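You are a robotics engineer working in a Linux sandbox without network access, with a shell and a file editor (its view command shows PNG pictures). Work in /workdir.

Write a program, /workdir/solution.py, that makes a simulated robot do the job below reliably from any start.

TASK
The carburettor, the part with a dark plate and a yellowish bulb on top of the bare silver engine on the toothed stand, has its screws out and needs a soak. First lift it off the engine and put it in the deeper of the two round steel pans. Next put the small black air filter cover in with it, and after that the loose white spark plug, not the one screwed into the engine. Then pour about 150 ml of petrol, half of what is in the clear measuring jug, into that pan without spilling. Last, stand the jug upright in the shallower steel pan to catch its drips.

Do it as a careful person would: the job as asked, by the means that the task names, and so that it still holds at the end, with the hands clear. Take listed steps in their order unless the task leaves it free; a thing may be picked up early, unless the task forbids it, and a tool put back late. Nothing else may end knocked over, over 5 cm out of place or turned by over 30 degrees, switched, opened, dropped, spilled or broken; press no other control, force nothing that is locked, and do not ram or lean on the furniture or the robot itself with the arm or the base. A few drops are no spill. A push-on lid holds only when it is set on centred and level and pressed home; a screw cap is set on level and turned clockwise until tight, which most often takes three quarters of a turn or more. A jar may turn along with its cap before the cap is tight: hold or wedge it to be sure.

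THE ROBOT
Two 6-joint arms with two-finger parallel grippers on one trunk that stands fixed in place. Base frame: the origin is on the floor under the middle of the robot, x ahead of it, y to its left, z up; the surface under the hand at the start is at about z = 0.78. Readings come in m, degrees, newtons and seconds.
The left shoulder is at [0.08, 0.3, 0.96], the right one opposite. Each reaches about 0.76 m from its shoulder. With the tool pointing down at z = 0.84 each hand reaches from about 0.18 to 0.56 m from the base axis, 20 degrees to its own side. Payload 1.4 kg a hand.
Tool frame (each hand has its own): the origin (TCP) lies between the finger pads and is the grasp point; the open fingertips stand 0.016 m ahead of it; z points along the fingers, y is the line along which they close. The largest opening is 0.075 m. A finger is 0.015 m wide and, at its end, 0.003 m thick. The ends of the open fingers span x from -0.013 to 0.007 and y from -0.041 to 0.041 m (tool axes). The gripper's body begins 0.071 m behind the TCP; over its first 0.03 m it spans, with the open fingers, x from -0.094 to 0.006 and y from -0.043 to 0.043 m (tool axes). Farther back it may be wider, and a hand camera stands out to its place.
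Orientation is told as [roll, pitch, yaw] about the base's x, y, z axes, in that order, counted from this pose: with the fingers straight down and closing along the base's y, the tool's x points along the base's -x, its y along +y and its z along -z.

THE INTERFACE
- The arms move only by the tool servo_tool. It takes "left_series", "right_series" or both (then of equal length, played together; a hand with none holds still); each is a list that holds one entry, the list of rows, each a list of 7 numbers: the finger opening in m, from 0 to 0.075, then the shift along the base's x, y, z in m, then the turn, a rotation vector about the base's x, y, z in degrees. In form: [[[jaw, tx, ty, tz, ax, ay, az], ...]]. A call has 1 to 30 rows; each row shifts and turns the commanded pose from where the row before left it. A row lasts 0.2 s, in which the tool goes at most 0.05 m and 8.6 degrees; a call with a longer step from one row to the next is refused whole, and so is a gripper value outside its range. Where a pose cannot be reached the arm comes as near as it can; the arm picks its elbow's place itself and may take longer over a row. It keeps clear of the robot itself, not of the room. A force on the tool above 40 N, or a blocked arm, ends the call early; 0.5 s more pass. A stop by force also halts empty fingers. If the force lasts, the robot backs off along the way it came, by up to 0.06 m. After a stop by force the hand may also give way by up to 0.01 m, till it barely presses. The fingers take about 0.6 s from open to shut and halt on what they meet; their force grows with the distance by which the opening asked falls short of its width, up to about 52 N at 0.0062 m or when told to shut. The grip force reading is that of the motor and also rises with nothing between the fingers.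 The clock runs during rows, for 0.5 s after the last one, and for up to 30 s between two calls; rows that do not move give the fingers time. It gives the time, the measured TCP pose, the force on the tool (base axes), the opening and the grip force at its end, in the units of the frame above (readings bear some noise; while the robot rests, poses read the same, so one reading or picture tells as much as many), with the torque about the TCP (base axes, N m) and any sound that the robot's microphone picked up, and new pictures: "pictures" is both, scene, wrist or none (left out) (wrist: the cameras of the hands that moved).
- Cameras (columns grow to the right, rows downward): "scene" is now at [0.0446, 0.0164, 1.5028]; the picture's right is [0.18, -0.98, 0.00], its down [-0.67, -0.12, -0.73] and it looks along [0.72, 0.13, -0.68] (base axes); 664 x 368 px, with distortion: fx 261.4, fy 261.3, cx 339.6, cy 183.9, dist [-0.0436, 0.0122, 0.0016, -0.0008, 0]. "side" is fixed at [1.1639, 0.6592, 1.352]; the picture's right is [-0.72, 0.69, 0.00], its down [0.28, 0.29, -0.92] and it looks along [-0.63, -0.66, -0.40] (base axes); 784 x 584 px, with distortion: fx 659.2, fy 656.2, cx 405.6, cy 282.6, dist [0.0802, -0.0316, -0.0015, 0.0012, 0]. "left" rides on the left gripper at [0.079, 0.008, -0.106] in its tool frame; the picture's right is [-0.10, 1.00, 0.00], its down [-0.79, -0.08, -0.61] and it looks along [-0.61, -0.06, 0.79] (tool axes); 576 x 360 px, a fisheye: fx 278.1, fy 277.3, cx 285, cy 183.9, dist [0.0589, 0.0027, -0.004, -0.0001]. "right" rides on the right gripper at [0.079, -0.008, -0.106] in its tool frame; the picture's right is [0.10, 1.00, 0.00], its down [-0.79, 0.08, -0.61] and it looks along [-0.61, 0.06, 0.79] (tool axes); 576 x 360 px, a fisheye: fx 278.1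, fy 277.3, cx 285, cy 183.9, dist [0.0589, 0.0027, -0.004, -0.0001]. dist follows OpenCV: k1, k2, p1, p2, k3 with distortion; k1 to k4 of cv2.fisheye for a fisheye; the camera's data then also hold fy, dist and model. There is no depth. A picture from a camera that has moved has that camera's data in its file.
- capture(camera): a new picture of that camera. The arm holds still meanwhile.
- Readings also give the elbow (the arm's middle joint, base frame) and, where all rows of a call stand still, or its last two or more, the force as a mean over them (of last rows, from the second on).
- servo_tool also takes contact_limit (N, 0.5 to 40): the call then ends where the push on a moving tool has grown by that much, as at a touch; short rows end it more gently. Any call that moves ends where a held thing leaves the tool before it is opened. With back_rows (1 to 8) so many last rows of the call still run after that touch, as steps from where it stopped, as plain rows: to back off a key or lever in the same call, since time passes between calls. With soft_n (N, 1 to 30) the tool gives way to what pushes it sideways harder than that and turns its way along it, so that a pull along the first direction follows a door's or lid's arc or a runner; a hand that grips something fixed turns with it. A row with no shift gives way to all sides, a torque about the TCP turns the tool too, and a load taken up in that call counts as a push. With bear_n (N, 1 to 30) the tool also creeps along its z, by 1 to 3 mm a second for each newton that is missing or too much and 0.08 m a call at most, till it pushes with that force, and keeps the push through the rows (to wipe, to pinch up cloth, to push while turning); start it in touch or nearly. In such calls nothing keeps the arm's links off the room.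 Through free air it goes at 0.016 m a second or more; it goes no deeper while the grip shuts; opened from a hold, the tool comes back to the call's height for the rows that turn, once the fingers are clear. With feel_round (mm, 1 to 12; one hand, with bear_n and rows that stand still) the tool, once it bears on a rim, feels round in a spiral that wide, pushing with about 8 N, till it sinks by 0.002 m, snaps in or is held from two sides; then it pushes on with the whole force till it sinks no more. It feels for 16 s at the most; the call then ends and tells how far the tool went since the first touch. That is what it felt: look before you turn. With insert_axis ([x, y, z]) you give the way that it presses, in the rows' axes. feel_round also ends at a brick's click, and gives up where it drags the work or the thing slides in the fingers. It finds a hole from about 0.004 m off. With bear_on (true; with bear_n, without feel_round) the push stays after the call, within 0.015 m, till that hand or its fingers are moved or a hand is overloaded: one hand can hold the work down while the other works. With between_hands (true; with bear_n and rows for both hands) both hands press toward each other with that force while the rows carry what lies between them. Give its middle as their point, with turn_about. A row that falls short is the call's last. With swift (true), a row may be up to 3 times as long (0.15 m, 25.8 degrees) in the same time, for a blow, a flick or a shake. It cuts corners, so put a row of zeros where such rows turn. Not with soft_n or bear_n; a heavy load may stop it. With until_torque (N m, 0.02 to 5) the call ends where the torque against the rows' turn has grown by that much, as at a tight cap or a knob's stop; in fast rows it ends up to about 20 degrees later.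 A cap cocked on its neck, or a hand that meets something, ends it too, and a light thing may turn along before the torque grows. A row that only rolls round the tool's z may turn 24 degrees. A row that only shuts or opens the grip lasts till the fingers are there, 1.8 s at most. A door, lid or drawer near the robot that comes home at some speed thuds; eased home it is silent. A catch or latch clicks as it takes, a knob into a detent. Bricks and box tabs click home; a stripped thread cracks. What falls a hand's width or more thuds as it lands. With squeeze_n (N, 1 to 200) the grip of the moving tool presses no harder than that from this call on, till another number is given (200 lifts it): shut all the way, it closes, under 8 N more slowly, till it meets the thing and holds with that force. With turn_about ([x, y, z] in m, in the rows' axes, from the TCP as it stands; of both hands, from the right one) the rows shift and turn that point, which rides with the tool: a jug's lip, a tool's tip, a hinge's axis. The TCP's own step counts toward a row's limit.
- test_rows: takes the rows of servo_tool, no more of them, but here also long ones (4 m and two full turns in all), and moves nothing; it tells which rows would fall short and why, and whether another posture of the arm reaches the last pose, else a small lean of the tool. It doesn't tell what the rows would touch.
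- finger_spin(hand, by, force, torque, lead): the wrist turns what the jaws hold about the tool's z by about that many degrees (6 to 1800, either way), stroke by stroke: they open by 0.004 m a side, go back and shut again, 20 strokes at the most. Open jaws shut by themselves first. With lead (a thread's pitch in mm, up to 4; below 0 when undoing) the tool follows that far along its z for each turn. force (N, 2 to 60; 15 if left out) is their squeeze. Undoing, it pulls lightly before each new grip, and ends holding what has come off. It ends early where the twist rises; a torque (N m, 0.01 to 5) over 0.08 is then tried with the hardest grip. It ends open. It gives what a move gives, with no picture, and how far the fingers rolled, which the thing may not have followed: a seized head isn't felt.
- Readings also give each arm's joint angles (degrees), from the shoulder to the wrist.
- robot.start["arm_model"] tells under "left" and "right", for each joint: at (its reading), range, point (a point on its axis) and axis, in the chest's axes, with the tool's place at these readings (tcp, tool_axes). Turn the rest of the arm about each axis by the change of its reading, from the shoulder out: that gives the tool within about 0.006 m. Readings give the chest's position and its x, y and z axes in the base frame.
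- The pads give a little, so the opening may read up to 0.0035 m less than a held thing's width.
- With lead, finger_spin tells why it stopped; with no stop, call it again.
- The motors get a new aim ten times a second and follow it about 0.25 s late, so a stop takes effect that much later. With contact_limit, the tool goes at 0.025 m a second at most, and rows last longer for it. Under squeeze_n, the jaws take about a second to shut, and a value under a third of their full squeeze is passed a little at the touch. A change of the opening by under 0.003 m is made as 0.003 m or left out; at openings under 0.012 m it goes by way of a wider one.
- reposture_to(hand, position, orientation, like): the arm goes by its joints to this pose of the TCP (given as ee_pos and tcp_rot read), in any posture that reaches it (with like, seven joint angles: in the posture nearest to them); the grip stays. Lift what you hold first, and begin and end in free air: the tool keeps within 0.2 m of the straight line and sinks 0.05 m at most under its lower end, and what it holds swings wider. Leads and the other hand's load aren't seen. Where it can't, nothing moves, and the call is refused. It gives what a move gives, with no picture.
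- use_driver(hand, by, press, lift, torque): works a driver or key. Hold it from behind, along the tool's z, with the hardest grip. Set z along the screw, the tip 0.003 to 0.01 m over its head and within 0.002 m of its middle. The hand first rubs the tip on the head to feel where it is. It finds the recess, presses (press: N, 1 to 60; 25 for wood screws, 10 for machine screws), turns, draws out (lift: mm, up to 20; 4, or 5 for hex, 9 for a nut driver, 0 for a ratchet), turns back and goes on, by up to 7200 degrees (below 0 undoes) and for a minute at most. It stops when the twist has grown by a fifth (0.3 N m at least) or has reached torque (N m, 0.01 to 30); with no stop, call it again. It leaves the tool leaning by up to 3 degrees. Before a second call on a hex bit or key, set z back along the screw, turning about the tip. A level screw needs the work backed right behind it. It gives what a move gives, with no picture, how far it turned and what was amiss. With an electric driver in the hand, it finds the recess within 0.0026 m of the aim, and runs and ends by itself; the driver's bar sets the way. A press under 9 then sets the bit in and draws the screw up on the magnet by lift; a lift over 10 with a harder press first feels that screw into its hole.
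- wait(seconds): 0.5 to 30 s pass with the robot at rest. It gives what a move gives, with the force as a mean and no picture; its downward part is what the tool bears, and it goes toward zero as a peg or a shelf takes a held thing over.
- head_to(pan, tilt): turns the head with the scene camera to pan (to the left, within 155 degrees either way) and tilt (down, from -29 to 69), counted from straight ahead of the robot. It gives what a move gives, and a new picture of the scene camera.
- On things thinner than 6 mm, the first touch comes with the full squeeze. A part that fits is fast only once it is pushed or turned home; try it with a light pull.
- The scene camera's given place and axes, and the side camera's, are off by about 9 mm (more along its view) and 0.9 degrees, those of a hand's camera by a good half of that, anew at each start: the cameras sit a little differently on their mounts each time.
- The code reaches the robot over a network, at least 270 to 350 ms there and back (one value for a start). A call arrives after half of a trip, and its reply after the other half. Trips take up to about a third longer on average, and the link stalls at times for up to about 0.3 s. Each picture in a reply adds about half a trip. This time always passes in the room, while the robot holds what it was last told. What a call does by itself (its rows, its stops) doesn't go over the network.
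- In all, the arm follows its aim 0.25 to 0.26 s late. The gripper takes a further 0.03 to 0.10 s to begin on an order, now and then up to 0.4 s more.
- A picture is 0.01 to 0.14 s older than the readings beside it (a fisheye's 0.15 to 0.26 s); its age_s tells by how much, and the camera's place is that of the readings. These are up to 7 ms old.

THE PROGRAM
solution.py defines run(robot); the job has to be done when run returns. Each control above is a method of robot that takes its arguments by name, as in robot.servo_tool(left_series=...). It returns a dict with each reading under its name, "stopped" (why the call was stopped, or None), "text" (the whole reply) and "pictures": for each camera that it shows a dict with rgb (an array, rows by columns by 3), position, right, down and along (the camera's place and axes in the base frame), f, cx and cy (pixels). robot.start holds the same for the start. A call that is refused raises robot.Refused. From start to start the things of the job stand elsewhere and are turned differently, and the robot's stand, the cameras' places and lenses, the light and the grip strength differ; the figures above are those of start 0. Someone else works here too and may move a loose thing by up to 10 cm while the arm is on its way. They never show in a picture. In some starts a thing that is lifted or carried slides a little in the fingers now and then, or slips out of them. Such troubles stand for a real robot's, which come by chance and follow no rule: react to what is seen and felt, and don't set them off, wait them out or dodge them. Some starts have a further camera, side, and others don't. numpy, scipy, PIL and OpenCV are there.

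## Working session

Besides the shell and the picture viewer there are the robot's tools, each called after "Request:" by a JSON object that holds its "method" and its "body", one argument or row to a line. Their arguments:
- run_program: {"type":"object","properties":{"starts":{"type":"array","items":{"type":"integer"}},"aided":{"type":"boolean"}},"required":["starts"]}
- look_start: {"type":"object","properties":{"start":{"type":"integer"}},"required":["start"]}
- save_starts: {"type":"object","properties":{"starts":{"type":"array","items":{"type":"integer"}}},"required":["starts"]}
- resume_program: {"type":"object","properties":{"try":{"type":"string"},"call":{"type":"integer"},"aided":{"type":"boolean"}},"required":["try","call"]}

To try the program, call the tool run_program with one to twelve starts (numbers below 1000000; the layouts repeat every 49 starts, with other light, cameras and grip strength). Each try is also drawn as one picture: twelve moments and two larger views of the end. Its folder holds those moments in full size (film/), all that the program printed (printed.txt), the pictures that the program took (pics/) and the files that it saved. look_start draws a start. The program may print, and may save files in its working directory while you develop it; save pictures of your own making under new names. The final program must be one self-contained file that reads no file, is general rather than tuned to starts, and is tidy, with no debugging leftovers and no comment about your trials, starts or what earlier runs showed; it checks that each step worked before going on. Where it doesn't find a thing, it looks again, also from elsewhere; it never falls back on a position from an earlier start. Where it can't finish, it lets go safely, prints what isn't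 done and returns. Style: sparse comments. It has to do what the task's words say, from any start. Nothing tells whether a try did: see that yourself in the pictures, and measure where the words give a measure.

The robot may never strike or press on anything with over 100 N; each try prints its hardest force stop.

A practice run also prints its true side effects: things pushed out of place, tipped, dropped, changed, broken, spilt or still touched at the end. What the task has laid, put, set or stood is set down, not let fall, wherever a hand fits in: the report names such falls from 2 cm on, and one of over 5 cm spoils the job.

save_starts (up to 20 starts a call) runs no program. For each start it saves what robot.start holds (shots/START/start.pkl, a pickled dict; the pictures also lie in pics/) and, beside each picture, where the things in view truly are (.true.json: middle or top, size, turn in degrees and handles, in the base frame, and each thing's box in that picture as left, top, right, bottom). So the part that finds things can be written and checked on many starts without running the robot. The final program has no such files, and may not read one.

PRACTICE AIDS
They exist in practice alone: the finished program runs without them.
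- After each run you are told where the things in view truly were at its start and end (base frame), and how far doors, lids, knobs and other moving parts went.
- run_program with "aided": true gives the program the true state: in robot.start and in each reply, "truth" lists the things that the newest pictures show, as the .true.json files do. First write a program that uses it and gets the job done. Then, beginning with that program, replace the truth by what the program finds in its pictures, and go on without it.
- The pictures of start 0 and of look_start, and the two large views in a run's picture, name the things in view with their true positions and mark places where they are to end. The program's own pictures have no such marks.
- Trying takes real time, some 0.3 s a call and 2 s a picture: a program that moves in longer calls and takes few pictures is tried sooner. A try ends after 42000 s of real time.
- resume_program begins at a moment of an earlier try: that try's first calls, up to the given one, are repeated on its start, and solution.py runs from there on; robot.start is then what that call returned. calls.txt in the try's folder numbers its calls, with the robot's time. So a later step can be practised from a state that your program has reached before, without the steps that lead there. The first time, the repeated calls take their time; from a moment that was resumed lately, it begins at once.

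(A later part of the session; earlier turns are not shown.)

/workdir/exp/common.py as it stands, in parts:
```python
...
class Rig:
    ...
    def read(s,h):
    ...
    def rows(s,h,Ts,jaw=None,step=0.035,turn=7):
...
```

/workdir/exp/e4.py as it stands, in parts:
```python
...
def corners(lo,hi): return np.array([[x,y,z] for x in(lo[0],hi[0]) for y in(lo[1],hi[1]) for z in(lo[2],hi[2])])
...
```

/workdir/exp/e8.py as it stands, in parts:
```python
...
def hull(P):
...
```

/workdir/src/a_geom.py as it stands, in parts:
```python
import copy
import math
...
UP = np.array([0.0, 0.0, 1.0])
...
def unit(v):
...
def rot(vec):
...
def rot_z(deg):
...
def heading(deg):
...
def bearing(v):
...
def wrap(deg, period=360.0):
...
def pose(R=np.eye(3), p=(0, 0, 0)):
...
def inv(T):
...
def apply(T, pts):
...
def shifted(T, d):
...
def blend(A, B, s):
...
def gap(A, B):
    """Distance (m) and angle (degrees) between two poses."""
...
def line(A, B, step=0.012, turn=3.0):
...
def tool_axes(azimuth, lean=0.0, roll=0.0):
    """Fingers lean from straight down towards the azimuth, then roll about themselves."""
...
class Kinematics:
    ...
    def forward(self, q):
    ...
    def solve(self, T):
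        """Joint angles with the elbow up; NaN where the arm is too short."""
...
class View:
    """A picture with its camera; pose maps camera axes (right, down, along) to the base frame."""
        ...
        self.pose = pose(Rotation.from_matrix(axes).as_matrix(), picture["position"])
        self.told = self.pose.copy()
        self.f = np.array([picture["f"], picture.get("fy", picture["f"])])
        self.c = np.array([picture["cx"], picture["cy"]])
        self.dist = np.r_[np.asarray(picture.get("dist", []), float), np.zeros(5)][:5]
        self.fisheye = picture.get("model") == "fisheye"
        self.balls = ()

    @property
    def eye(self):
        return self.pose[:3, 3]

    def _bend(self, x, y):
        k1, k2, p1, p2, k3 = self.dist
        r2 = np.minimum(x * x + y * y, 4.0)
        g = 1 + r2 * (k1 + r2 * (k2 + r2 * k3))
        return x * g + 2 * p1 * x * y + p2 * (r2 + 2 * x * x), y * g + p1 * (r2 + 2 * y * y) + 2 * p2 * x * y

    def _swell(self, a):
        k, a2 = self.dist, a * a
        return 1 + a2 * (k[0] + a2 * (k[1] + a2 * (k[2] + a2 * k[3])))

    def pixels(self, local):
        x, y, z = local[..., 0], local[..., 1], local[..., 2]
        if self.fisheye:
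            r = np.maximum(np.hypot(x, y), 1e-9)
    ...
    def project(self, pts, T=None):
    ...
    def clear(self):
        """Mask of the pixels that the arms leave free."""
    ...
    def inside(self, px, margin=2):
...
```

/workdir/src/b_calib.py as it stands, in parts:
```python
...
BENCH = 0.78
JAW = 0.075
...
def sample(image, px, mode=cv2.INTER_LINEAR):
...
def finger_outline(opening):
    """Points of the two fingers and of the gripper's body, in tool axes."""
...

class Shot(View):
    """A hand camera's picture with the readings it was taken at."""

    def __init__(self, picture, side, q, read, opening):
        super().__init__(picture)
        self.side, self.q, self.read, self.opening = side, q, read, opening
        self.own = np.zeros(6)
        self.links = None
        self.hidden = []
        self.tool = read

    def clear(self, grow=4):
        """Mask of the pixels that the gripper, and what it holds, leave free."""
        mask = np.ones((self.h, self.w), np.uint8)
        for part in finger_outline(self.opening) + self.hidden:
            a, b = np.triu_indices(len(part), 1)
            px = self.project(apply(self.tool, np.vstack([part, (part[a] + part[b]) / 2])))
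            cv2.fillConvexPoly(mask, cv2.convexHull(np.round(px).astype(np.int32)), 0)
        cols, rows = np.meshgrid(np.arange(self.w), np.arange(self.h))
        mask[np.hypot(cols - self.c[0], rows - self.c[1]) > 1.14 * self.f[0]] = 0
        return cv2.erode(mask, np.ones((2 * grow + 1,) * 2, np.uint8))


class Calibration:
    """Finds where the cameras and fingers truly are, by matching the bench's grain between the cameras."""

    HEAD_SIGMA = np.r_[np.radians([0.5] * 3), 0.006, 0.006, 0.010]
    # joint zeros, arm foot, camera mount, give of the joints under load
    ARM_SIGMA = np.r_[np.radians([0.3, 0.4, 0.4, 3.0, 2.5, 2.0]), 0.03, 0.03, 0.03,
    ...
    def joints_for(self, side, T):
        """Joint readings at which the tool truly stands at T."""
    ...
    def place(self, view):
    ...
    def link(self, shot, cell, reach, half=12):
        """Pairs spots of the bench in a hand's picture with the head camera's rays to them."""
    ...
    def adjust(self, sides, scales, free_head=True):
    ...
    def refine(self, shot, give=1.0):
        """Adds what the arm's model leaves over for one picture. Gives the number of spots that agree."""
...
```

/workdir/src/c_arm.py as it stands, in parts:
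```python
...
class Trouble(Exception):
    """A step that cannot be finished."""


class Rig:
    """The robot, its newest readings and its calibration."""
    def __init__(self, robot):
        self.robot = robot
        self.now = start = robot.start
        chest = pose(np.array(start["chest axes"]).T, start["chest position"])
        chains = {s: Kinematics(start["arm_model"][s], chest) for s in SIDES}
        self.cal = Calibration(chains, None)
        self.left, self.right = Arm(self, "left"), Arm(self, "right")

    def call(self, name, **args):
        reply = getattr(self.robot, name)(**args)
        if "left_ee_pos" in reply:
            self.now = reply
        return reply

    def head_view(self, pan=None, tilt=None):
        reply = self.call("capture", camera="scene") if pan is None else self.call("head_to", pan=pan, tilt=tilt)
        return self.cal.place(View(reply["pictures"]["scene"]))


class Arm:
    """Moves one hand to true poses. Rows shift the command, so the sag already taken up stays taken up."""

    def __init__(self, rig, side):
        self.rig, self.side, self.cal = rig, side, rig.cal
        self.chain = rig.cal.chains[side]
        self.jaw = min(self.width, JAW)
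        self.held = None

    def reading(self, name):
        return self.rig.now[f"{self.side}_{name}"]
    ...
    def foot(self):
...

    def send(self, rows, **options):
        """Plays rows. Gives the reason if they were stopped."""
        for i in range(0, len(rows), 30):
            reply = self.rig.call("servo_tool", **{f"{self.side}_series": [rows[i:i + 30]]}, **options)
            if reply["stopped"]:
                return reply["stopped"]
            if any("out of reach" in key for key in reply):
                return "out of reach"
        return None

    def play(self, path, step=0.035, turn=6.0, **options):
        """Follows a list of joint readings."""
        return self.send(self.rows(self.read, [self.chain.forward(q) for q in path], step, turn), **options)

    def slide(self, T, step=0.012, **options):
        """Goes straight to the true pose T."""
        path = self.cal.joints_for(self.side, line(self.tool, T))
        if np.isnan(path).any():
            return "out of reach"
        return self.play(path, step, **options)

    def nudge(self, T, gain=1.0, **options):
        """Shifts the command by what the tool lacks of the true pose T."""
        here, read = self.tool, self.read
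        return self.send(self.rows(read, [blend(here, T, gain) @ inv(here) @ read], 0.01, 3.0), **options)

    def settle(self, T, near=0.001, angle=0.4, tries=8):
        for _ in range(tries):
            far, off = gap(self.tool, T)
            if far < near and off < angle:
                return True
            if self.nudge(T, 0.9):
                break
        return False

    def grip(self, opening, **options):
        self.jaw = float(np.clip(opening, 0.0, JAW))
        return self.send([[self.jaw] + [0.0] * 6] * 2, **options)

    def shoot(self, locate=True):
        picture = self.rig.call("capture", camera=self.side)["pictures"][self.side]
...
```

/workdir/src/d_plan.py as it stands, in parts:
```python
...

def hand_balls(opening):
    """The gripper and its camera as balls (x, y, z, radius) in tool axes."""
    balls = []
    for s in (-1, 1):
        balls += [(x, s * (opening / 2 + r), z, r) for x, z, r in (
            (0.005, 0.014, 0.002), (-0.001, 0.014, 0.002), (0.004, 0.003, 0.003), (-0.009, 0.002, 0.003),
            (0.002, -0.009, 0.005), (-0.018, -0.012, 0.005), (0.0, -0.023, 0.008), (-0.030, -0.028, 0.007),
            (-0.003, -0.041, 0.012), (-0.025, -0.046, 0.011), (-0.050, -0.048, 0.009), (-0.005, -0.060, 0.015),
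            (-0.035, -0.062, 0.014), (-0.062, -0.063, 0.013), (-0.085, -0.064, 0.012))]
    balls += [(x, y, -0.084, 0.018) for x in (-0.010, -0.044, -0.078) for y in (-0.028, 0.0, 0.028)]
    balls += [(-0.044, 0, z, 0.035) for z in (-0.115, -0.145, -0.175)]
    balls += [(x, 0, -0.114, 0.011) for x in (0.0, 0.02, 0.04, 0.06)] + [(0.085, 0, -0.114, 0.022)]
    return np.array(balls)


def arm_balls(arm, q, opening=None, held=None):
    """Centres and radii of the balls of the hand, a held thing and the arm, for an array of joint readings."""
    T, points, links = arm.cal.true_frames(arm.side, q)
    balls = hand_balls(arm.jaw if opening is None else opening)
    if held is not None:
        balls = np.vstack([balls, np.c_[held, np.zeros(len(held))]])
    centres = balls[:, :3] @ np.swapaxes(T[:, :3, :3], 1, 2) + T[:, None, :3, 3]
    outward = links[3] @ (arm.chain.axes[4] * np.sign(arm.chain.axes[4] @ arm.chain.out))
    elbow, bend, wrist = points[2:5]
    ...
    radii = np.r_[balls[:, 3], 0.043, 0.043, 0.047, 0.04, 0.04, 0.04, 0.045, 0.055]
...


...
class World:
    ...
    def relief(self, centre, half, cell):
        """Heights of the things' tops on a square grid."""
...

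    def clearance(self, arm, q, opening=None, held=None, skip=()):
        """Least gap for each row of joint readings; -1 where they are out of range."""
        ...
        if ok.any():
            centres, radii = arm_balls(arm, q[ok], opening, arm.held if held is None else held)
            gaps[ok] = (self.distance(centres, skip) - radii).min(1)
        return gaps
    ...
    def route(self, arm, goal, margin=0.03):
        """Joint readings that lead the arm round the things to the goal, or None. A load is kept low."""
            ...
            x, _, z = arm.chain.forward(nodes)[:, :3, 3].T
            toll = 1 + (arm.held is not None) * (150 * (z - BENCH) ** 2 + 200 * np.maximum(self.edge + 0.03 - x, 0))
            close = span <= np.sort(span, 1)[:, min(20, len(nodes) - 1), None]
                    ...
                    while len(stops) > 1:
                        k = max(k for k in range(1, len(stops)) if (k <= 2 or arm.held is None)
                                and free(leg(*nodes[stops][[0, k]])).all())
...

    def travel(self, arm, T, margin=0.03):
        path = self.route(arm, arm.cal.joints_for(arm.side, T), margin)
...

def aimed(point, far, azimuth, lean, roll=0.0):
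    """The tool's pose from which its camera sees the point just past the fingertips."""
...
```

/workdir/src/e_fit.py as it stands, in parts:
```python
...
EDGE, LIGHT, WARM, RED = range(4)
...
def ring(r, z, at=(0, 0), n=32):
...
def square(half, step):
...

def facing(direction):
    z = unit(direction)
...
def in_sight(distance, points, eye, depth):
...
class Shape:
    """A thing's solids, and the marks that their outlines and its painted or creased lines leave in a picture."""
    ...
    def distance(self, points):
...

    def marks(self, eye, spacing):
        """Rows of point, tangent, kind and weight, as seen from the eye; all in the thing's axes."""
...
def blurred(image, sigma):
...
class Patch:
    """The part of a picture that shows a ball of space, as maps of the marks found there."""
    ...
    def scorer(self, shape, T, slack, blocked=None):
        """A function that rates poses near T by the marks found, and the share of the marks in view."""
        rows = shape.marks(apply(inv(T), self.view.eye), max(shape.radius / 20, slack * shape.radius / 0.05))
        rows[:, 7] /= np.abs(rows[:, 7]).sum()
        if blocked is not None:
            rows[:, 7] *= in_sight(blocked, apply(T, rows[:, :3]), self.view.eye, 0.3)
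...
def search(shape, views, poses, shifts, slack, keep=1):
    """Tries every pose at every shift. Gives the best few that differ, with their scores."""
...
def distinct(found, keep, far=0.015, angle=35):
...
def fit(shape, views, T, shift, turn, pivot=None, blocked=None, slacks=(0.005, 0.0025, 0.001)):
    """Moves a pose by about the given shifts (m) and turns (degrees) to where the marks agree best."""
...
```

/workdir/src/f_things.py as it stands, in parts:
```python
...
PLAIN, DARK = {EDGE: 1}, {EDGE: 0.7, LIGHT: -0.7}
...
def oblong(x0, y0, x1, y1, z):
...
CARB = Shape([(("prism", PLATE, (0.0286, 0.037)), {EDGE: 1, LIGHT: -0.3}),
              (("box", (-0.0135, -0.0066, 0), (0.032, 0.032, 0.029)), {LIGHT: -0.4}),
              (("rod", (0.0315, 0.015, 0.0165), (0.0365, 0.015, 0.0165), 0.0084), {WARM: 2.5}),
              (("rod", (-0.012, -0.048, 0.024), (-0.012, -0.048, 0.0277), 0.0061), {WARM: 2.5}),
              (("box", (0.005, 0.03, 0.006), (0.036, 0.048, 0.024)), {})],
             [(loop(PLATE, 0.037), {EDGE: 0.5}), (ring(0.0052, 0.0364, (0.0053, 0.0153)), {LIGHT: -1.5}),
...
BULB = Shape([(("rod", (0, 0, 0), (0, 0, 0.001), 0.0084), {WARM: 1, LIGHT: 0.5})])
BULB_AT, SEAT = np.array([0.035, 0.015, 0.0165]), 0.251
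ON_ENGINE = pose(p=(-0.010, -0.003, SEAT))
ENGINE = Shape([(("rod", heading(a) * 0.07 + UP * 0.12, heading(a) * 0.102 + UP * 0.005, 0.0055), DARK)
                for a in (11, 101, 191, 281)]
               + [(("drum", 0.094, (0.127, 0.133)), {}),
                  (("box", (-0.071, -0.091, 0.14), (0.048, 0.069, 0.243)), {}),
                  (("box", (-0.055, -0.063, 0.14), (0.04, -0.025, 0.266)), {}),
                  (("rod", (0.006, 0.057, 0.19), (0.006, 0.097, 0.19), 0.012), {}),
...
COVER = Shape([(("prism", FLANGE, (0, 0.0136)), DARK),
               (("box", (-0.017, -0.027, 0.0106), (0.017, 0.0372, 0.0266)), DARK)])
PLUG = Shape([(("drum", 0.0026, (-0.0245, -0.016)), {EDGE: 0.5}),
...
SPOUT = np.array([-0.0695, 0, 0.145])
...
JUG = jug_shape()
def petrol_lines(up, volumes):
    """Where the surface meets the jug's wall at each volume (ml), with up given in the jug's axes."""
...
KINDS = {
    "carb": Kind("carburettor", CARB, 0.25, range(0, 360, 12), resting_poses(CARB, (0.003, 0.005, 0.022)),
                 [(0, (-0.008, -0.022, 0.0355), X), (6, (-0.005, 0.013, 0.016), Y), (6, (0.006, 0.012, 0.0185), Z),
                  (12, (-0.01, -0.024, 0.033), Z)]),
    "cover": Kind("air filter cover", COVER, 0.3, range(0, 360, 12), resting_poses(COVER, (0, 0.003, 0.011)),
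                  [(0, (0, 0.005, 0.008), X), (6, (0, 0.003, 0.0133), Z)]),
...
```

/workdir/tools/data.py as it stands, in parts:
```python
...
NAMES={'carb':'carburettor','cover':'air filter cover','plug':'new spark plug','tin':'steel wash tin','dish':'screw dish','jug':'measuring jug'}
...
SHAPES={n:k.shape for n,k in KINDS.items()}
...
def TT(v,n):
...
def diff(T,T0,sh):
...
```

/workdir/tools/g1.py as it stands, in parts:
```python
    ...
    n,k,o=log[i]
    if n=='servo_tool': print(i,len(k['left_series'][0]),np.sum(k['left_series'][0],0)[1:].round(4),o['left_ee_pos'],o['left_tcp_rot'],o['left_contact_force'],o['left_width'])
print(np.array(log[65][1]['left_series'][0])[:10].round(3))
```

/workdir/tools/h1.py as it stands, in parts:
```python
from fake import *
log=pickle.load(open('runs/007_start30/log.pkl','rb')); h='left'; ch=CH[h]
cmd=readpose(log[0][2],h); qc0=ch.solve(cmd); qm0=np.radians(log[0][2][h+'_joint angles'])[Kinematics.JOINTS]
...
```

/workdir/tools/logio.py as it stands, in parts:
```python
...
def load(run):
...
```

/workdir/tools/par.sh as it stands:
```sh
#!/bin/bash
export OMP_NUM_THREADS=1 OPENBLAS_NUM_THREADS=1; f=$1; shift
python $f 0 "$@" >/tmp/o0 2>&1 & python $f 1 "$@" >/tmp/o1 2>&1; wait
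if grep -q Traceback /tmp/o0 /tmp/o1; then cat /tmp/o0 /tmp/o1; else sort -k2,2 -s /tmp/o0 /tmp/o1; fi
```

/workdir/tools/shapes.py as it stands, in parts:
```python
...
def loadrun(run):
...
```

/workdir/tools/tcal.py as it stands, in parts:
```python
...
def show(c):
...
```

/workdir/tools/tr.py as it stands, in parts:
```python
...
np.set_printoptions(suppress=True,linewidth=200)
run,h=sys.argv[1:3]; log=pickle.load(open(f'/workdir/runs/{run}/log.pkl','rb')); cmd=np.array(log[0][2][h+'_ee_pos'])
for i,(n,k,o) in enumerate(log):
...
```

```bash
cd /workdir; python - <<'E'
s=open('src/e_fit.py').read()
s=s.replace('''        rows[:, 7] /= np.abs(rows[:, 7]).sum()
''','''        if not len(rows):
            return lambda poses: np.zeros(len(poses)), 0.0
        rows[:, 7] /= np.abs(rows[:, 7]).sum()
''')
open('src/e_fit.py','w').write(s)
E
python /tmp/a.py | tail -2
```

```text
[(0.388, 0.0065, -0.018, 0.0285), (0.408, 0.005, -0.018, 0.0285), (0.416, 0.005, -0.02, 0.0285)]
[(0.257, 0.005, -0.018, 0.027), (0.324, 0.005, -0.02, 0.0285), (0.442, 0.005, -0.018, 0.0285)]
```

```bash
cd /workdir; python - <<'E'
s=open('src/f_things.py').read()
s=s.replace('''(0.017, 0.0372, 0.0266)), DARK)])''','''(0.017, 0.0372, 0.0266)), DARK)],
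              [(ring(0.005, 0.0285, (0, -0.0185)), {EDGE: 1.2, LIGHT: -1.2})])''')
open('src/f_things.py','w').write(s)
import pickle,glob
for r in glob.glob('runs/016*')+['runs/007_start30']:
    log=pickle.load(open(r+'/log.pkl','rb'))
    for i,(n,k,o) in enumerate(log):
        if o.get('stopped'): print(r,i,o['stopped'],o['left_width'],o['left_grip_force'],[x for x in o if not x.startswith(('left_','right_'))])
        for x in o:
            if 'reach' in x or 'sound' in x or 'heard' in x: print(r,i,x,str(o[x])[:200])
E
```

```text
runs/016_start8 62 stopped in row 10 (left hand): the held thing left the tool; the commanded pose is now the measured one 0.0 36.0 ['stopped', 'text', 'time', "left joints allow a turn about the tool's z of", 'chest position', 'chest axes', 'head pan, tilt', 'stopped in row 10 (left hand)', 'truth', 'pictures', 'real']
runs/016_start6 4 right hand out of reach, approached as far as the arm can row 3 (row 3: joint 4 at its end (1 is at the shoulder); short by 0.038 m and 0.0 degrees)
runs/016_start6 5 right hand out of reach, approached as far as the arm can row 6 (row 6: joint 4 at its end (1 is at the shoulder); short by 0.009 m and 1.0 degrees)
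runs/016_start18 3 right hand out of reach, approached as far as the arm can row 2 (row 2: joint 4 at its end (1 is at the shoulder); short by 0.009 m and 0.0 degrees)
runs/016_start13 3 right hand out of reach, approached as far as the arm can row 2 (row 2: joint 4 at its end (1 is at the shoulder); short by 0.008 m and 0.0 degrees)
runs/016_start13 95 stopped in row 11 (left hand): the held thing left the tool; the commanded pose is now the measured one 0.0 39.0 ['stopped', 'text', 'time', "left joints allow a turn about the tool's z of", 'chest position', 'chest axes', 'head pan, tilt', 'stopped in row 11 (left hand)', 'truth', 'pictures', 'real']
runs/016_start14 4 right hand out of reach, approached as far as the arm can row 2 (row 2: joint 4 at its end (1 is at the shoulder); short by 0.005 m and 0.0 degrees)
runs/016_start16 3 right hand out of reach, approached as far as the arm can row 2 (row 2: joint 4 at its end (1 is at the shoulder); short by 0.006 m and 0.0 degrees)
runs/007_start30 65 stopped in row 7 (left hand): the held thing left the tool; the commanded pose is now the measured one 0.0468 0.0 ['stopped', 'text', 'time', "left joints allow a turn about the tool's z of", 'chest position', 'chest axes', 'head pan, tilt', 'stopped in row 7 (left hand)', 'truth', 'pictures']
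runs/007_start30 79 heard click
```

```bash
cd /workdir; mkdir -p old; cp -r src old/src1; python - <<'E'
s=open('src/c_arm.py').read()
a=s.index('    def send(self'); 
s=s[:a]+'''    def send(self, rows, **options):
        """Plays rows. Tells whether all of them were within reach."""
        for i in range(0, len(rows), 30):
            reply = self.rig.call("servo_tool", **{f"{self.side}_series": [rows[i:i + 30]]}, **options)
            if reply["stopped"]:
                raise Trouble(reply["stopped"])
            if self.load and self.empty:
                raise Trouble("it slipped out of the fingers")
            if any("out of reach" in key for key in reply):
                return False
        return True

    def play(self, path, step=0.035, turn=6.0):
        """Follows a list of joint readings."""
        return self.send(self.rows(self.read, self.chain.forward(path), step, turn))

    def follow(self, poses, step=0.012, turn=4.0):
        """Follows a list of true poses."""
        path = self.cal.joints_for(self.side, poses)
        if np.isnan(path).any():
            raise Trouble("out of reach")
        return self.play(path, step, turn)

    def slide(self, T, step=0.012):
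        return self.follow(line(self.tool, T), step)

    def settle(self, T, budget=0.025):
        """Works off what sag and friction leave. The budget (m) keeps a blocked arm from being wound up."""
        for _ in range(4):
            here, read = self.tool, self.read
            far, angle = gap(here, T)
            if far < 0.0015 and angle < 0.6 or budget < 0.001:
                break
            gain = min(0.9, budget / (far + 1e-6))
            budget -= gain * far
            self.send(self.rows(read, [blend(here, T, gain) @ inv(here) @ read], 0.01, 3.0))

    def grip(self, opening):
        self.jaw = float(np.clip(opening, 0.0, JAW))
        self.load = None
        self.send([[self.jaw] + [0.0] * 6] * 2)

    def shoot(self):
        picture = self.rig.call("capture", camera=self.side)["pictures"][self.side]
        shot = self.cal.place(Shot(picture, self.side, self.q, self.read, self.width))
        if self.load:
            shot.hidden = [self.held]
        return shot
'''
s=s.replace('''        self.held = None

''','''        self.load = None

''').replace('''    @property
    def read(self):''','''    @property
    def empty(self):
        return self.width < 0.0015

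    @property
    def held(self):
        return apply(self.load.pose, self.load.points) if self.load else None

    @property
    def read(self):''').replace('''    """A step that cannot be finished."""
''','''    """A step that went wrong."""


# pose: of the thing in the tool's axes; origin: the tool's pose when it was taken
Load = namedtuple("Load", "name points pose origin")
''').replace('''        self.left, self.right = Arm(self, "left"), Arm(self, "right")''','''        self.arms = self.left, self.right = Arm(self, "left"), Arm(self, "right")''')
s=s.replace('''        reply = getattr(self.robot, name)(**args)
''','''        try:
            reply = getattr(self.robot, name)(**args)
        except self.robot.Refused as refusal:
            raise Trouble(str(refusal)) from refusal
''')
a=s.index('    def head_view'); b=s.index('class Arm')
s=s[:a].rstrip()+'\n\n\n'+s[b:]
open('src/c_arm.py','w').write(s)

s=open('src/b_calib.py').read()
s=s.replace('''        return cv2.erode(mask, np.ones((2 * grow + 1,) * 2, np.uint8))
''','''        return cv2.erode(mask, np.ones((2 * grow + 1,) * 2, np.uint8))

    def from_tool(self):
        """The same picture, placed in the tool's axes."""
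        view = copy.copy(self)
        view.pose, view.tool, view.hidden = inv(self.tool) @ self.pose, np.eye(4), []
        return view
''')
s=s.replace('''            a, b = np.triu_indices(len(part), 1)
            px = self.project(apply(self.tool, np.vstack([part, (part[a] + part[b]) / 2])))
            cv2.fillConvexPoly''','''            px = self.project(apply(self.tool, part))
            cv2.fillConvexPoly''').replace("for part in finger_outline(self.opening) + self.hidden:","for part in [filled(part) for part in finger_outline(self.opening)] + self.hidden:")
s=s.replace('''class Shot(View):''','''def filled(corners):
    """Corners and points on the lines between them."""
    a, b = np.triu_indices(len(corners), 1)
    return np.vstack([corners] + [corners[a] + s * (corners[b] - corners[a]) for s in (0.2, 0.4, 0.6, 0.8)])


class Shot(View):''')
s+='''
    def learn(self, shots):
        """Improves one arm's model with further pictures."""
        side = shots[0].side
        for shot in shots:
            self.link(shot, 0.002, 0.016)
        good = [shot for shot in shots if self.refine(shot, give=4.0) > 35]
        if good:
            self.shots[side] = self.shots[side][:6] + (self.shots[side][6:] + good)[-18:]
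            self.adjust([side], (4, 1.5), free_head=False)
        for shot in shots:
            self.refine(shot)
'''
open('src/b_calib.py','w').write(s)

s=open('src/d_plan.py').read()
a=s.index('    def travel('); b=s.index('def aimed')
s=s[:a]+'''    def choose(self, arm, options, opening=None, touch=(), room=4, least=0.002):
        """Of (cost, poses, result), the cheapest that the arm can do. It may come right up to what it may touch."""
        best = (np.inf, None)
        if options:
            q = arm.cal.joints_for(arm.side, [poses for _, poses, _ in options])
            rooms = arm.chain.room(q).min(1)
            costs = np.array([cost for cost, _, _ in options]) + 0.5 * np.maximum(0, 20 - rooms)
            others = set(self.things) - set(touch)
            for k in np.argsort(costs):
                if costs[k] > best[0]:
                    break
                if rooms[k] > room and self.clearance(arm, q[k], opening, others).min() > -0.001:
                    free = self.clearance(arm, q[k], opening, touch).min()
                    cost = costs[k] + 400 * max(0, least + 0.018 - free)
                    if free > least and cost < best[0]:
                        best = (cost, options[k][2])
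        return best[1]


'''+s[b:]
s=s.replace("def arm_balls(arm, q, opening=None, held=None):","def arm_balls(arm, q, opening=None):").replace('''    if held is not None:
        balls = np.vstack([balls, np.c_[held, np.zeros(len(held))]])''','''    if arm.load:
        balls = np.vstack([balls, np.c_[arm.held, np.zeros(len(arm.load.points))]])''')
s=s.replace("opening=None, held=None, skip=()):","opening=None, skip=()):").replace("opening, arm.held if held is None else held)","opening)")
s=s.replace("(arm.held is not None)","bool(arm.load)").replace("k <= 2 or arm.held is None","k <= 2 or not arm.load")
s+='''

def back(T, far):
    return T @ pose(p=(0, 0, -far))
'''
open('src/d_plan.py','w').write(s)

s=open('src/e_fit.py').read()
s=s.replace('''def facing(direction):''','''def thinned(points, cell):
    return points[np.unique(np.round(points / cell).astype(int), axis=0, return_index=True)[1]]


def facing(direction):''').replace('''    def marks(self, eye, spacing):''','''    def skin(self, cell):
        """Points all over the surface."""
        spans = [np.arange(a, b + 0.001, 0.002) for a, b in zip(self.hull.min(0), self.hull.max(0))]
        points = np.stack(np.meshgrid(*spans), -1).reshape(-1, 3)
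        return thinned(np.vstack([self.hull, points[np.abs(self.distance(points)) < 0.001]]), cell)

    def marks(self, eye, spacing):''')
open('src/e_fit.py','w').write(s)
E
cat > src/g_scene.py <<'E'
from f_things import *
PARTS = ("carb", "cover", "plug")
TILES = np.stack(np.meshgrid(np.arange(0.3, 0.9, 0.16), np.arange(-0.56, 0.6, 0.16), BENCH), -1).reshape(-1, 3)
AHEAD = (0, 52)


def best_of(found):
    return max(found, key=lambda f: f[0], default=(0.0, None))


def lying(kind, ground, rests, every=1):
    return [pose(rot_z(yaw), ground) @ rest for rest in rests for yaw in kind.yaws[::every]]


def scan(shape, view, poses, step):
    """The best match on each tile of the bench."""
    return [found for tile in TILES
            for found in search(shape, [view], [shifted(T, tile) for T in poses], square(0.08, step), step)]


def in_hand(shape, shots, H):
    """A held thing's pose in the tool's axes. It is taken to have slid only where that fits clearly better."""
    views, pads = [shot.from_tool() for shot in shots], np.zeros(3)
    score, kept = fit(shape, views, H, (0.003, 0.002, 0.003), 3, pads)
    tries = search(shape, views, [pose(rot(Y * a)) @ H for a in np.radians(np.arange(-28, 29, 7))],
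                   square(0.024, 0.002)[:, [0, 2, 1]], 0.003, keep=3)
    better, slid = best_of(fit(shape, views, T, (0.005, 0.002, 0.005), (3, 8, 3), pads) for _, T in tries)
    return slid if better > score + 0.08 else kept


def petrol_in(shots, H):
    """How well the surface shows in the held jug, and the volume (ml) under it."""
    volumes = np.arange(40, 460, 4)
    scores = np.zeros(len(volumes))
    for shot in shots:
        patch = Patch(shot.from_tool(), apply(H, UP * 0.05), 0.09)
        for k, outline in enumerate(petrol_lines((shot.tool @ H)[2, :3], volumes)):
            surface = Shape([(JUG.solids[0], {})], [(outline, PLAIN)], clear=True)
            scores[k] += patch.scorer(surface, H, 0.0015)[0](H[None])[0] / len(shots)
    return scores.max(), float(volumes[scores.argmax()])


class Scene(World):
    """Finds the things in pictures and keeps track of where they are."""

    def __init__(self, rig):
        super().__init__()
        self.rig = rig
        self.before = {}

    def where(self, name):
        return self.things[name][0]

    def middle(self, name):
        return apply(self.where(name), KINDS[name].shape.middle)

    def in_tin(self, name):
        offset = self.middle(name) - self.where("tin")[:3, 3]
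        return np.hypot(*offset[:2]) < 0.072 and offset[2] < 0.085

    def note(self, name, T):
        if name == "tin" and name in self.things:
            for part in [part for part in PARTS if part in self.things and self.in_tin(part)]:
                self.note(part, shifted(self.where(part), T[:3, 3] - self.where(name)[:3, 3]))
        if name == "carb" and name not in self.before:
            stand = pose(rot_z(bearing(T[:3, 0])), np.r_[T[:2, 3], BENCH + SEAT]) @ inv(ON_ENGINE)
            self.things["engine"] = (stand, ENGINE.solids)
        self.things[name] = (T, KINDS[name].shape.solids)

    def hiding(self, name):
        return lambda points: self.distance(points, (name, "bench", "trunk", "jug")) + 0.002

    def look(self, pan=None, tilt=None):
        """A picture from the head, with the arms masked."""
        rig = self.rig
        reply = rig.call("capture", camera="scene") if pan is None else rig.call("head_to", pan=pan, tilt=tilt)
        view = rig.cal.place(View(reply["pictures"]["scene"]))
        for arm in rig.arms:
            centres, radii = arm_balls(arm, arm.q[None])
            view.balls += tuple(zip(centres[0, radii > 0], radii[radii > 0]))
        return view

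    def find_edge(self, view):
        xs = np.arange(0.19, 0.45, 0.004)
        grid = np.stack(np.meshgrid(xs, np.linspace(-0.5, 0.5, 60), BENCH), -1)[:, :, 0]
        grey = np.log(sample(view.rgb, view.project(grid)).mean(2) + 12)
        self.edge = xs[1 + np.median(grey[:, 2:] - grey[:, :-2], 0).argmax()]

    def on_engine(self, view):
        """Likely poses of the carburettor: a yellow bulb within reach, with the plate and the stand that go with it."""
        bulbs = [f for f in scan(BULB, view, [pose(p=UP * (SEAT + BULB_AT[2]))], 0.003)
                 if min(np.hypot(*(f[1][:2, 3] - arm.foot[:2])) for arm in self.rig.arms) < 0.62]
        for bulb, B in distinct(bulbs, 4):
            turned = [B @ pose(rot_z(yaw)) @ pose(p=-BULB_AT) for yaw in range(0, 360, 8)]
            for plate, T in search(CARB, [view], turned, square(0.004, 0.002), 0.003, keep=3):
                stands = [T @ pose(rot_z(yaw)) @ inv(ON_ENGINE) for yaw in (-6, 0, 6)]
                yield bulb / 2 + plate + best_of(search(ENGINE, [view], stands, square(0.008, 0.002), 0.004))[0], T

    def changes(self, name, view):
        """Places where the bench looks different since a thing was picked up, with their sizes."""
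        before = self.before[name]
        rays = view.rays(np.dstack(np.meshgrid(np.arange(view.w), np.arange(view.h))))
        px = before.project(view.eye + rays)
        now, then = (blurred(np.log(rgb + np.float32(14)), 0.8) for rgb in (view.rgb, sample(before.rgb, px)))
        now -= np.median(now - then, (0, 1))
        near = np.ones((3, 3), np.uint8)
        change = np.maximum(now - cv2.dilate(then, near), cv2.erode(then, near) - now).max(2)
        change *= before.inside(px) * view.clear() * sample(before.clear(), px)
        labels, count = ndimage.label(cv2.morphologyEx(np.uint8(change > 0.1), cv2.MORPH_CLOSE, near, iterations=2))
        for k in np.argsort(-ndimage.sum(change, labels, range(1, count + 1)))[:8]:
            rows, cols = np.nonzero(labels == k + 1)
            path = view.eye + np.arange(0.3, 1.25, 0.003)[:, None] * rays[int(rows.mean()), int(cols.mean())]
            for skip in ((name, "trunk"), set(self.things) - {"bench"}) if len(rows) > 8 else ():
                for spot in path[self.distance(path, skip) < 0.014][:1]:
                    yield np.r_[spot[:2], BENCH if spot[2] < BENCH + 0.016 else spot[2] - 0.012]

    def guesses(self, name, view):
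        """Poses at which the head's picture may show a thing, the likeliest first."""
        kind = KINDS[name]
        if name in self.before:
            places = list(thinned(np.array([self.ground(name, self.where(name)), *self.changes(name, view)]), 0.01))
            found = [f for ground in places for f in
                     search(kind.shape, [view], lying(kind, ground, kind.rests, 2), square(0.036, 0.004), 0.004)]
        elif name == "carb":
            found = self.on_engine(view)
        else:
            poses = lying(kind, np.zeros(3), kind.rests[:1], max(1, len(kind.yaws) // 15))
            found = [(score + 0.2 * in_sight(self.hiding(name), apply(T, [kind.shape.middle]), view.eye, 0.5)[0], T)
                     for score, T in scan(kind.shape, view, poses, 0.004)]
        return [T for _, T in distinct(found, 3, 0.05, 360)]

    @staticmethod
    def ground(name, T):
        shape = KINDS[name].shape
        centre = apply(T, shape.middle) if name in PARTS else T[:3, 3]
        return np.r_[centre[:2], max(apply(T, shape.hull)[:, 2].min(), BENCH)]

    def identify(self, name, views, guess):
        """The score and pose of the best match near a guess. What has been handled may lie any way up, or lean."""
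        kind, ground, handled = KINDS[name], self.ground(name, guess), name in self.before
        raised = ground[2] > BENCH + 0.003
        shifts = np.vstack([square(0.03, 0.003) + UP * z for z in ((-0.016, -0.008, 0, 0.008, 0.016)
                                                                    if raised and handled else (0,))])
        tries = search(kind.shape, views, lying(kind, ground, kind.rests if handled else kind.rests[:1]),
                       shifts, 0.004, keep=6 if handled else 3)
        hiding = self.hiding(name)
        found = [fit(kind.shape, views, T, (0.005, 0.005, 0.004 if raised else 0.0005), (0.5, 0.5, 8), blocked=hiding)
                 for _, T in tries]
        for _, T in tries if handled else ():
            score, T = fit(kind.shape, views, T, 0.008, 15, blocked=hiding)
            found.append((score - 0.03, T))
        return best_of(found)

    def track(self, name, shot, head):
        """Updates a thing's pose from a hand's and the head's picture. Tells whether it has been moved."""
        kind, T, hiding = KINDS[name], self.where(name), self.hiding(name)
        views, spread = [shot, head], ((0.004, 0.004, 0.001), (0.3, 0.3, 3))
        here = fit(kind.shape, views, T, *spread, blocked=hiding)[0]
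        tries = [f for tile in square(0.076, 0.076)
                 for f in search(kind.shape, views, [shifted(T, tile)], square(0.04, 0.004), 0.004)]
        there, other = best_of(fit(kind.shape, views, U, *spread, blocked=hiding) for _, U in distinct(tries, 2))
        if there > max(here + 0.05, 0.8 * kind.least) and gap(T, other)[0] > 0.012:
            self.note(name, other)
            return True
        if here < 0.5 * kind.least:
            raise Trouble(f"the {kind.label} is not where it was")
        score, T = fit(kind.shape, [shot], T, *spread, blocked=hiding)
        if score > 0.8 * kind.least:
            self.note(name, T)
        return False
E
cat > src/h_job.py <<'E'
from g_scene import *
POUR_ML = 150.0
LIP_OUT = 0.053
HANDLE = pose(tool_axes(90, 66), (0.0945, 0.005, 0.078))
# bearing, distance and height of the tool from the arm's foot; its azimuth, lean and roll
SURVEY = [(25, 0.42, 0.99, 0, 8, 0), (35, 0.47, 0.985, 10, 8, 70), (20, 0.50, 1.03, 0, 28, -10),
          (30, 0.38, 1.0, -25, 12, -70), (45, 0.44, 0.985, -15, 0, 30), (22, 0.40, 1.02, 25, 18, 40),
          (28, 0.42, 0.985, -10, 20, -45), (15, 0.36, 0.99, 0, 35, 0)]


def required(result, reason):
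    if result is None:
        raise Trouble(reason)
    return result


class Worker:
    """Moving about, looking for things and picking them up."""

    def __init__(self, robot):
        self.rig = Rig(robot)
        self.cal, self.scene = self.rig.cal, Scene(self.rig)
        self.overview = None

    def go(self, arm, T, margin=0.025):
        for margin in (margin, margin, 0.012):
            path = self.scene.route(arm, self.cal.joints_for(arm.side, T), margin)
            if path is not None and arm.play(path):
                return
        raise Trouble("no free way for the arm")

    @staticmethod
    def parked(arm):
        out = np.sign(arm.foot[1])
        return pose(tool_axes(60 * out, 10), np.r_[arm.foot[:2], 1.03] + heading(60 * out) * 0.25)

    def park(self):
        for arm in self.rig.arms:
            if not arm.load and gap(arm.tool, self.parked(arm))[0] > 0.05:
                self.go(arm, self.parked(arm))

    def clear_the_view(self):
        for arm in self.rig.arms:
            start = arm.read
            raised = [pose(rot(-Y * lean) @ start[:3, :3], np.r_[start[:2, 3] - (0.015, 0), max(start[2, 3], 1.01)])
                      for lean in np.radians(np.arange(0, 40, 2))]
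            q = arm.chain.solve(np.array(raised))
            q = q[np.argmax(arm.chain.room(q) > 3)]
            arm.play(np.vstack([np.linspace(arm.q, q, 6)[1:], np.linspace(q, arm.chain.solve(self.parked(arm)), 14)]))

    def survey(self):
        """Calibrates the cameras and arms from above everything but the engine."""
        scene, cal = self.scene, self.cal
        cal.overview = scene.look(*AHEAD)
        scene.note("carb", required(next(iter(scene.guesses("carb", cal.overview)), None), "no engine in sight"))
        scene.things["clutter"] = (np.eye(4), [("box", (0.2, -1, 0), (1.5, 1, BENCH + 0.135))])
        for arm in self.rig.arms:
            out = np.sign(arm.foot[1])
            for swing, far, z, turn, lean, roll in SURVEY:
                options = [(0.3 * aside + 100 * rise + 0.2 * more, [T], T)
                           for aside in (0, 12, 25, 40) for rise in (0, 0.03) for more in (0, 7, 14)
                           for way in [out * (swing - 25 + aside)]
                           for T in [pose(tool_axes(way + out * turn, lean + more, out * roll),
                                          np.r_[arm.foot[:2], z] + heading(way) * far)]
                           if scene.distance(T[:3, 3], ("clutter",)) > 0.12]
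                T = scene.choose(arm, options, least=0.035)
                if T is not None:
                    self.go(arm, T, 0.04)
                    cal.shots[arm.side].append(arm.shoot())
            self.go(arm, self.parked(arm), 0.04)
        if min(cal.solve().values()) < 4:
            raise Trouble("the hands' pictures do not match the head's")
        scene.find_edge(cal.overview)
        for name in KINDS:
            for guess in scene.guesses(name, cal.overview)[:1]:
                scene.note(name, guess)
        del scene.things["clutter"]

    def look_at(self, arm, point, far, sides=(-35, 0, 35)):
        """Pictures of a place from several sides."""
        shots = []
        for side in sides:
            options = [(0.2 * abs(lean - 12) + 60 * more + 0.3 * abs(side - turn), [T], T)
                       for lean in range(-4, 62, 8) for more in (0, 0.04, 0.08, 0.14) for turn in {side, side / 2}
                       for T in [aimed(point, far + more, bearing(point - arm.foot) + turn, lean)]]
            T = self.scene.choose(arm, options, least=0.025)
            if T is not None:
                self.go(arm, T)
                shots.append(arm.shoot())
        if shots:
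            self.cal.learn(shots)
        return shots

    def nearer_arm(self, point):
        return min(self.rig.arms, key=lambda arm: np.linalg.norm(point - arm.foot))

    def seek(self, name, head, arm=None):
        """Searches the head's picture for a thing and checks the likeliest places from close by."""
        scene, kind = self.scene, KINDS[name]
        self.park()
        self.overview = view = scene.look(*head)
        for guess in scene.guesses(name, view):
            point = apply(guess, kind.shape.middle)
            looker = arm or self.nearer_arm(point)
            busy = any(other.load for other in self.rig.arms)
            shots = [] if busy else self.look_at(looker, point, 0.21 + 0.8 * kind.shape.radius)
            score, T = scene.identify(name, shots + [view], guess)
            if score > kind.least:
                scene.note(name, T)
                return True
            self.park()
        return False

    def find(self, name, arm=None):
        if not any(self.seek(name, head, arm) for head in (AHEAD, (20, 48), (-20, 48))):
            raise Trouble(f"the {KINDS[name].label} is nowhere to be seen")

    def take(self, arm, name, grasp, opening, stops=(0.09, 0.045), lift=0.05):
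        """Closes in on a thing, looking again on the way, grips it and lifts it. The grasp is in the thing's axes."""
        scene, kind = self.scene, KINDS[name]
        arm.grip(opening)
        self.go(arm, back(scene.where(name) @ grasp, stops[0]), 0.02)
        for far in stops:
            T = back(scene.where(name) @ grasp, far)
            arm.slide(T)
            arm.settle(T)
            if scene.track(name, arm.shoot(), scene.look()):
                raise Trouble(f"the {kind.label} has been moved")
        T = scene.where(name) @ grasp
        arm.slide(back(T, 0.028), 0.006)
        arm.settle(back(T, 0.028), 0.008)
        arm.slide(T, 0.006)
        arm.settle(T, 0.003)
        if gap(arm.tool, T)[0] > 0.008:
            raise Trouble(f"the fingers met something on their way to the {kind.label}")
        arm.grip(0)
        self.rig.call("wait", seconds=0.6)
        if name in PARTS:
            scene.before[name] = self.overview
        if arm.empty:
            raise Trouble(f"the fingers missed the {kind.label}")
        H = inv(arm.tool) @ scene.where(name)
        H[1, 3] -= apply(H, grasp[:3, 3])[1]
        arm.load = Load(name, kind.shape.skin(kind.shape.radius / 4), H, arm.tool)
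        scene.things[name] = (scene.where(name), [])
        arm.slide(shifted(arm.tool, UP * lift), 0.008)

    def check_hold(self, arm, shots):
        """Updates the held thing's pose. Tells whether it has slid."""
        shape, old = KINDS[arm.load.name].shape, arm.held
        arm.load = arm.load._replace(pose=in_hand(shape, shots, arm.load.pose))
        return np.linalg.norm(arm.held - old, axis=1).mean() > 0.005

    def lower_into(self, arm, pan, plan, travel, hover):
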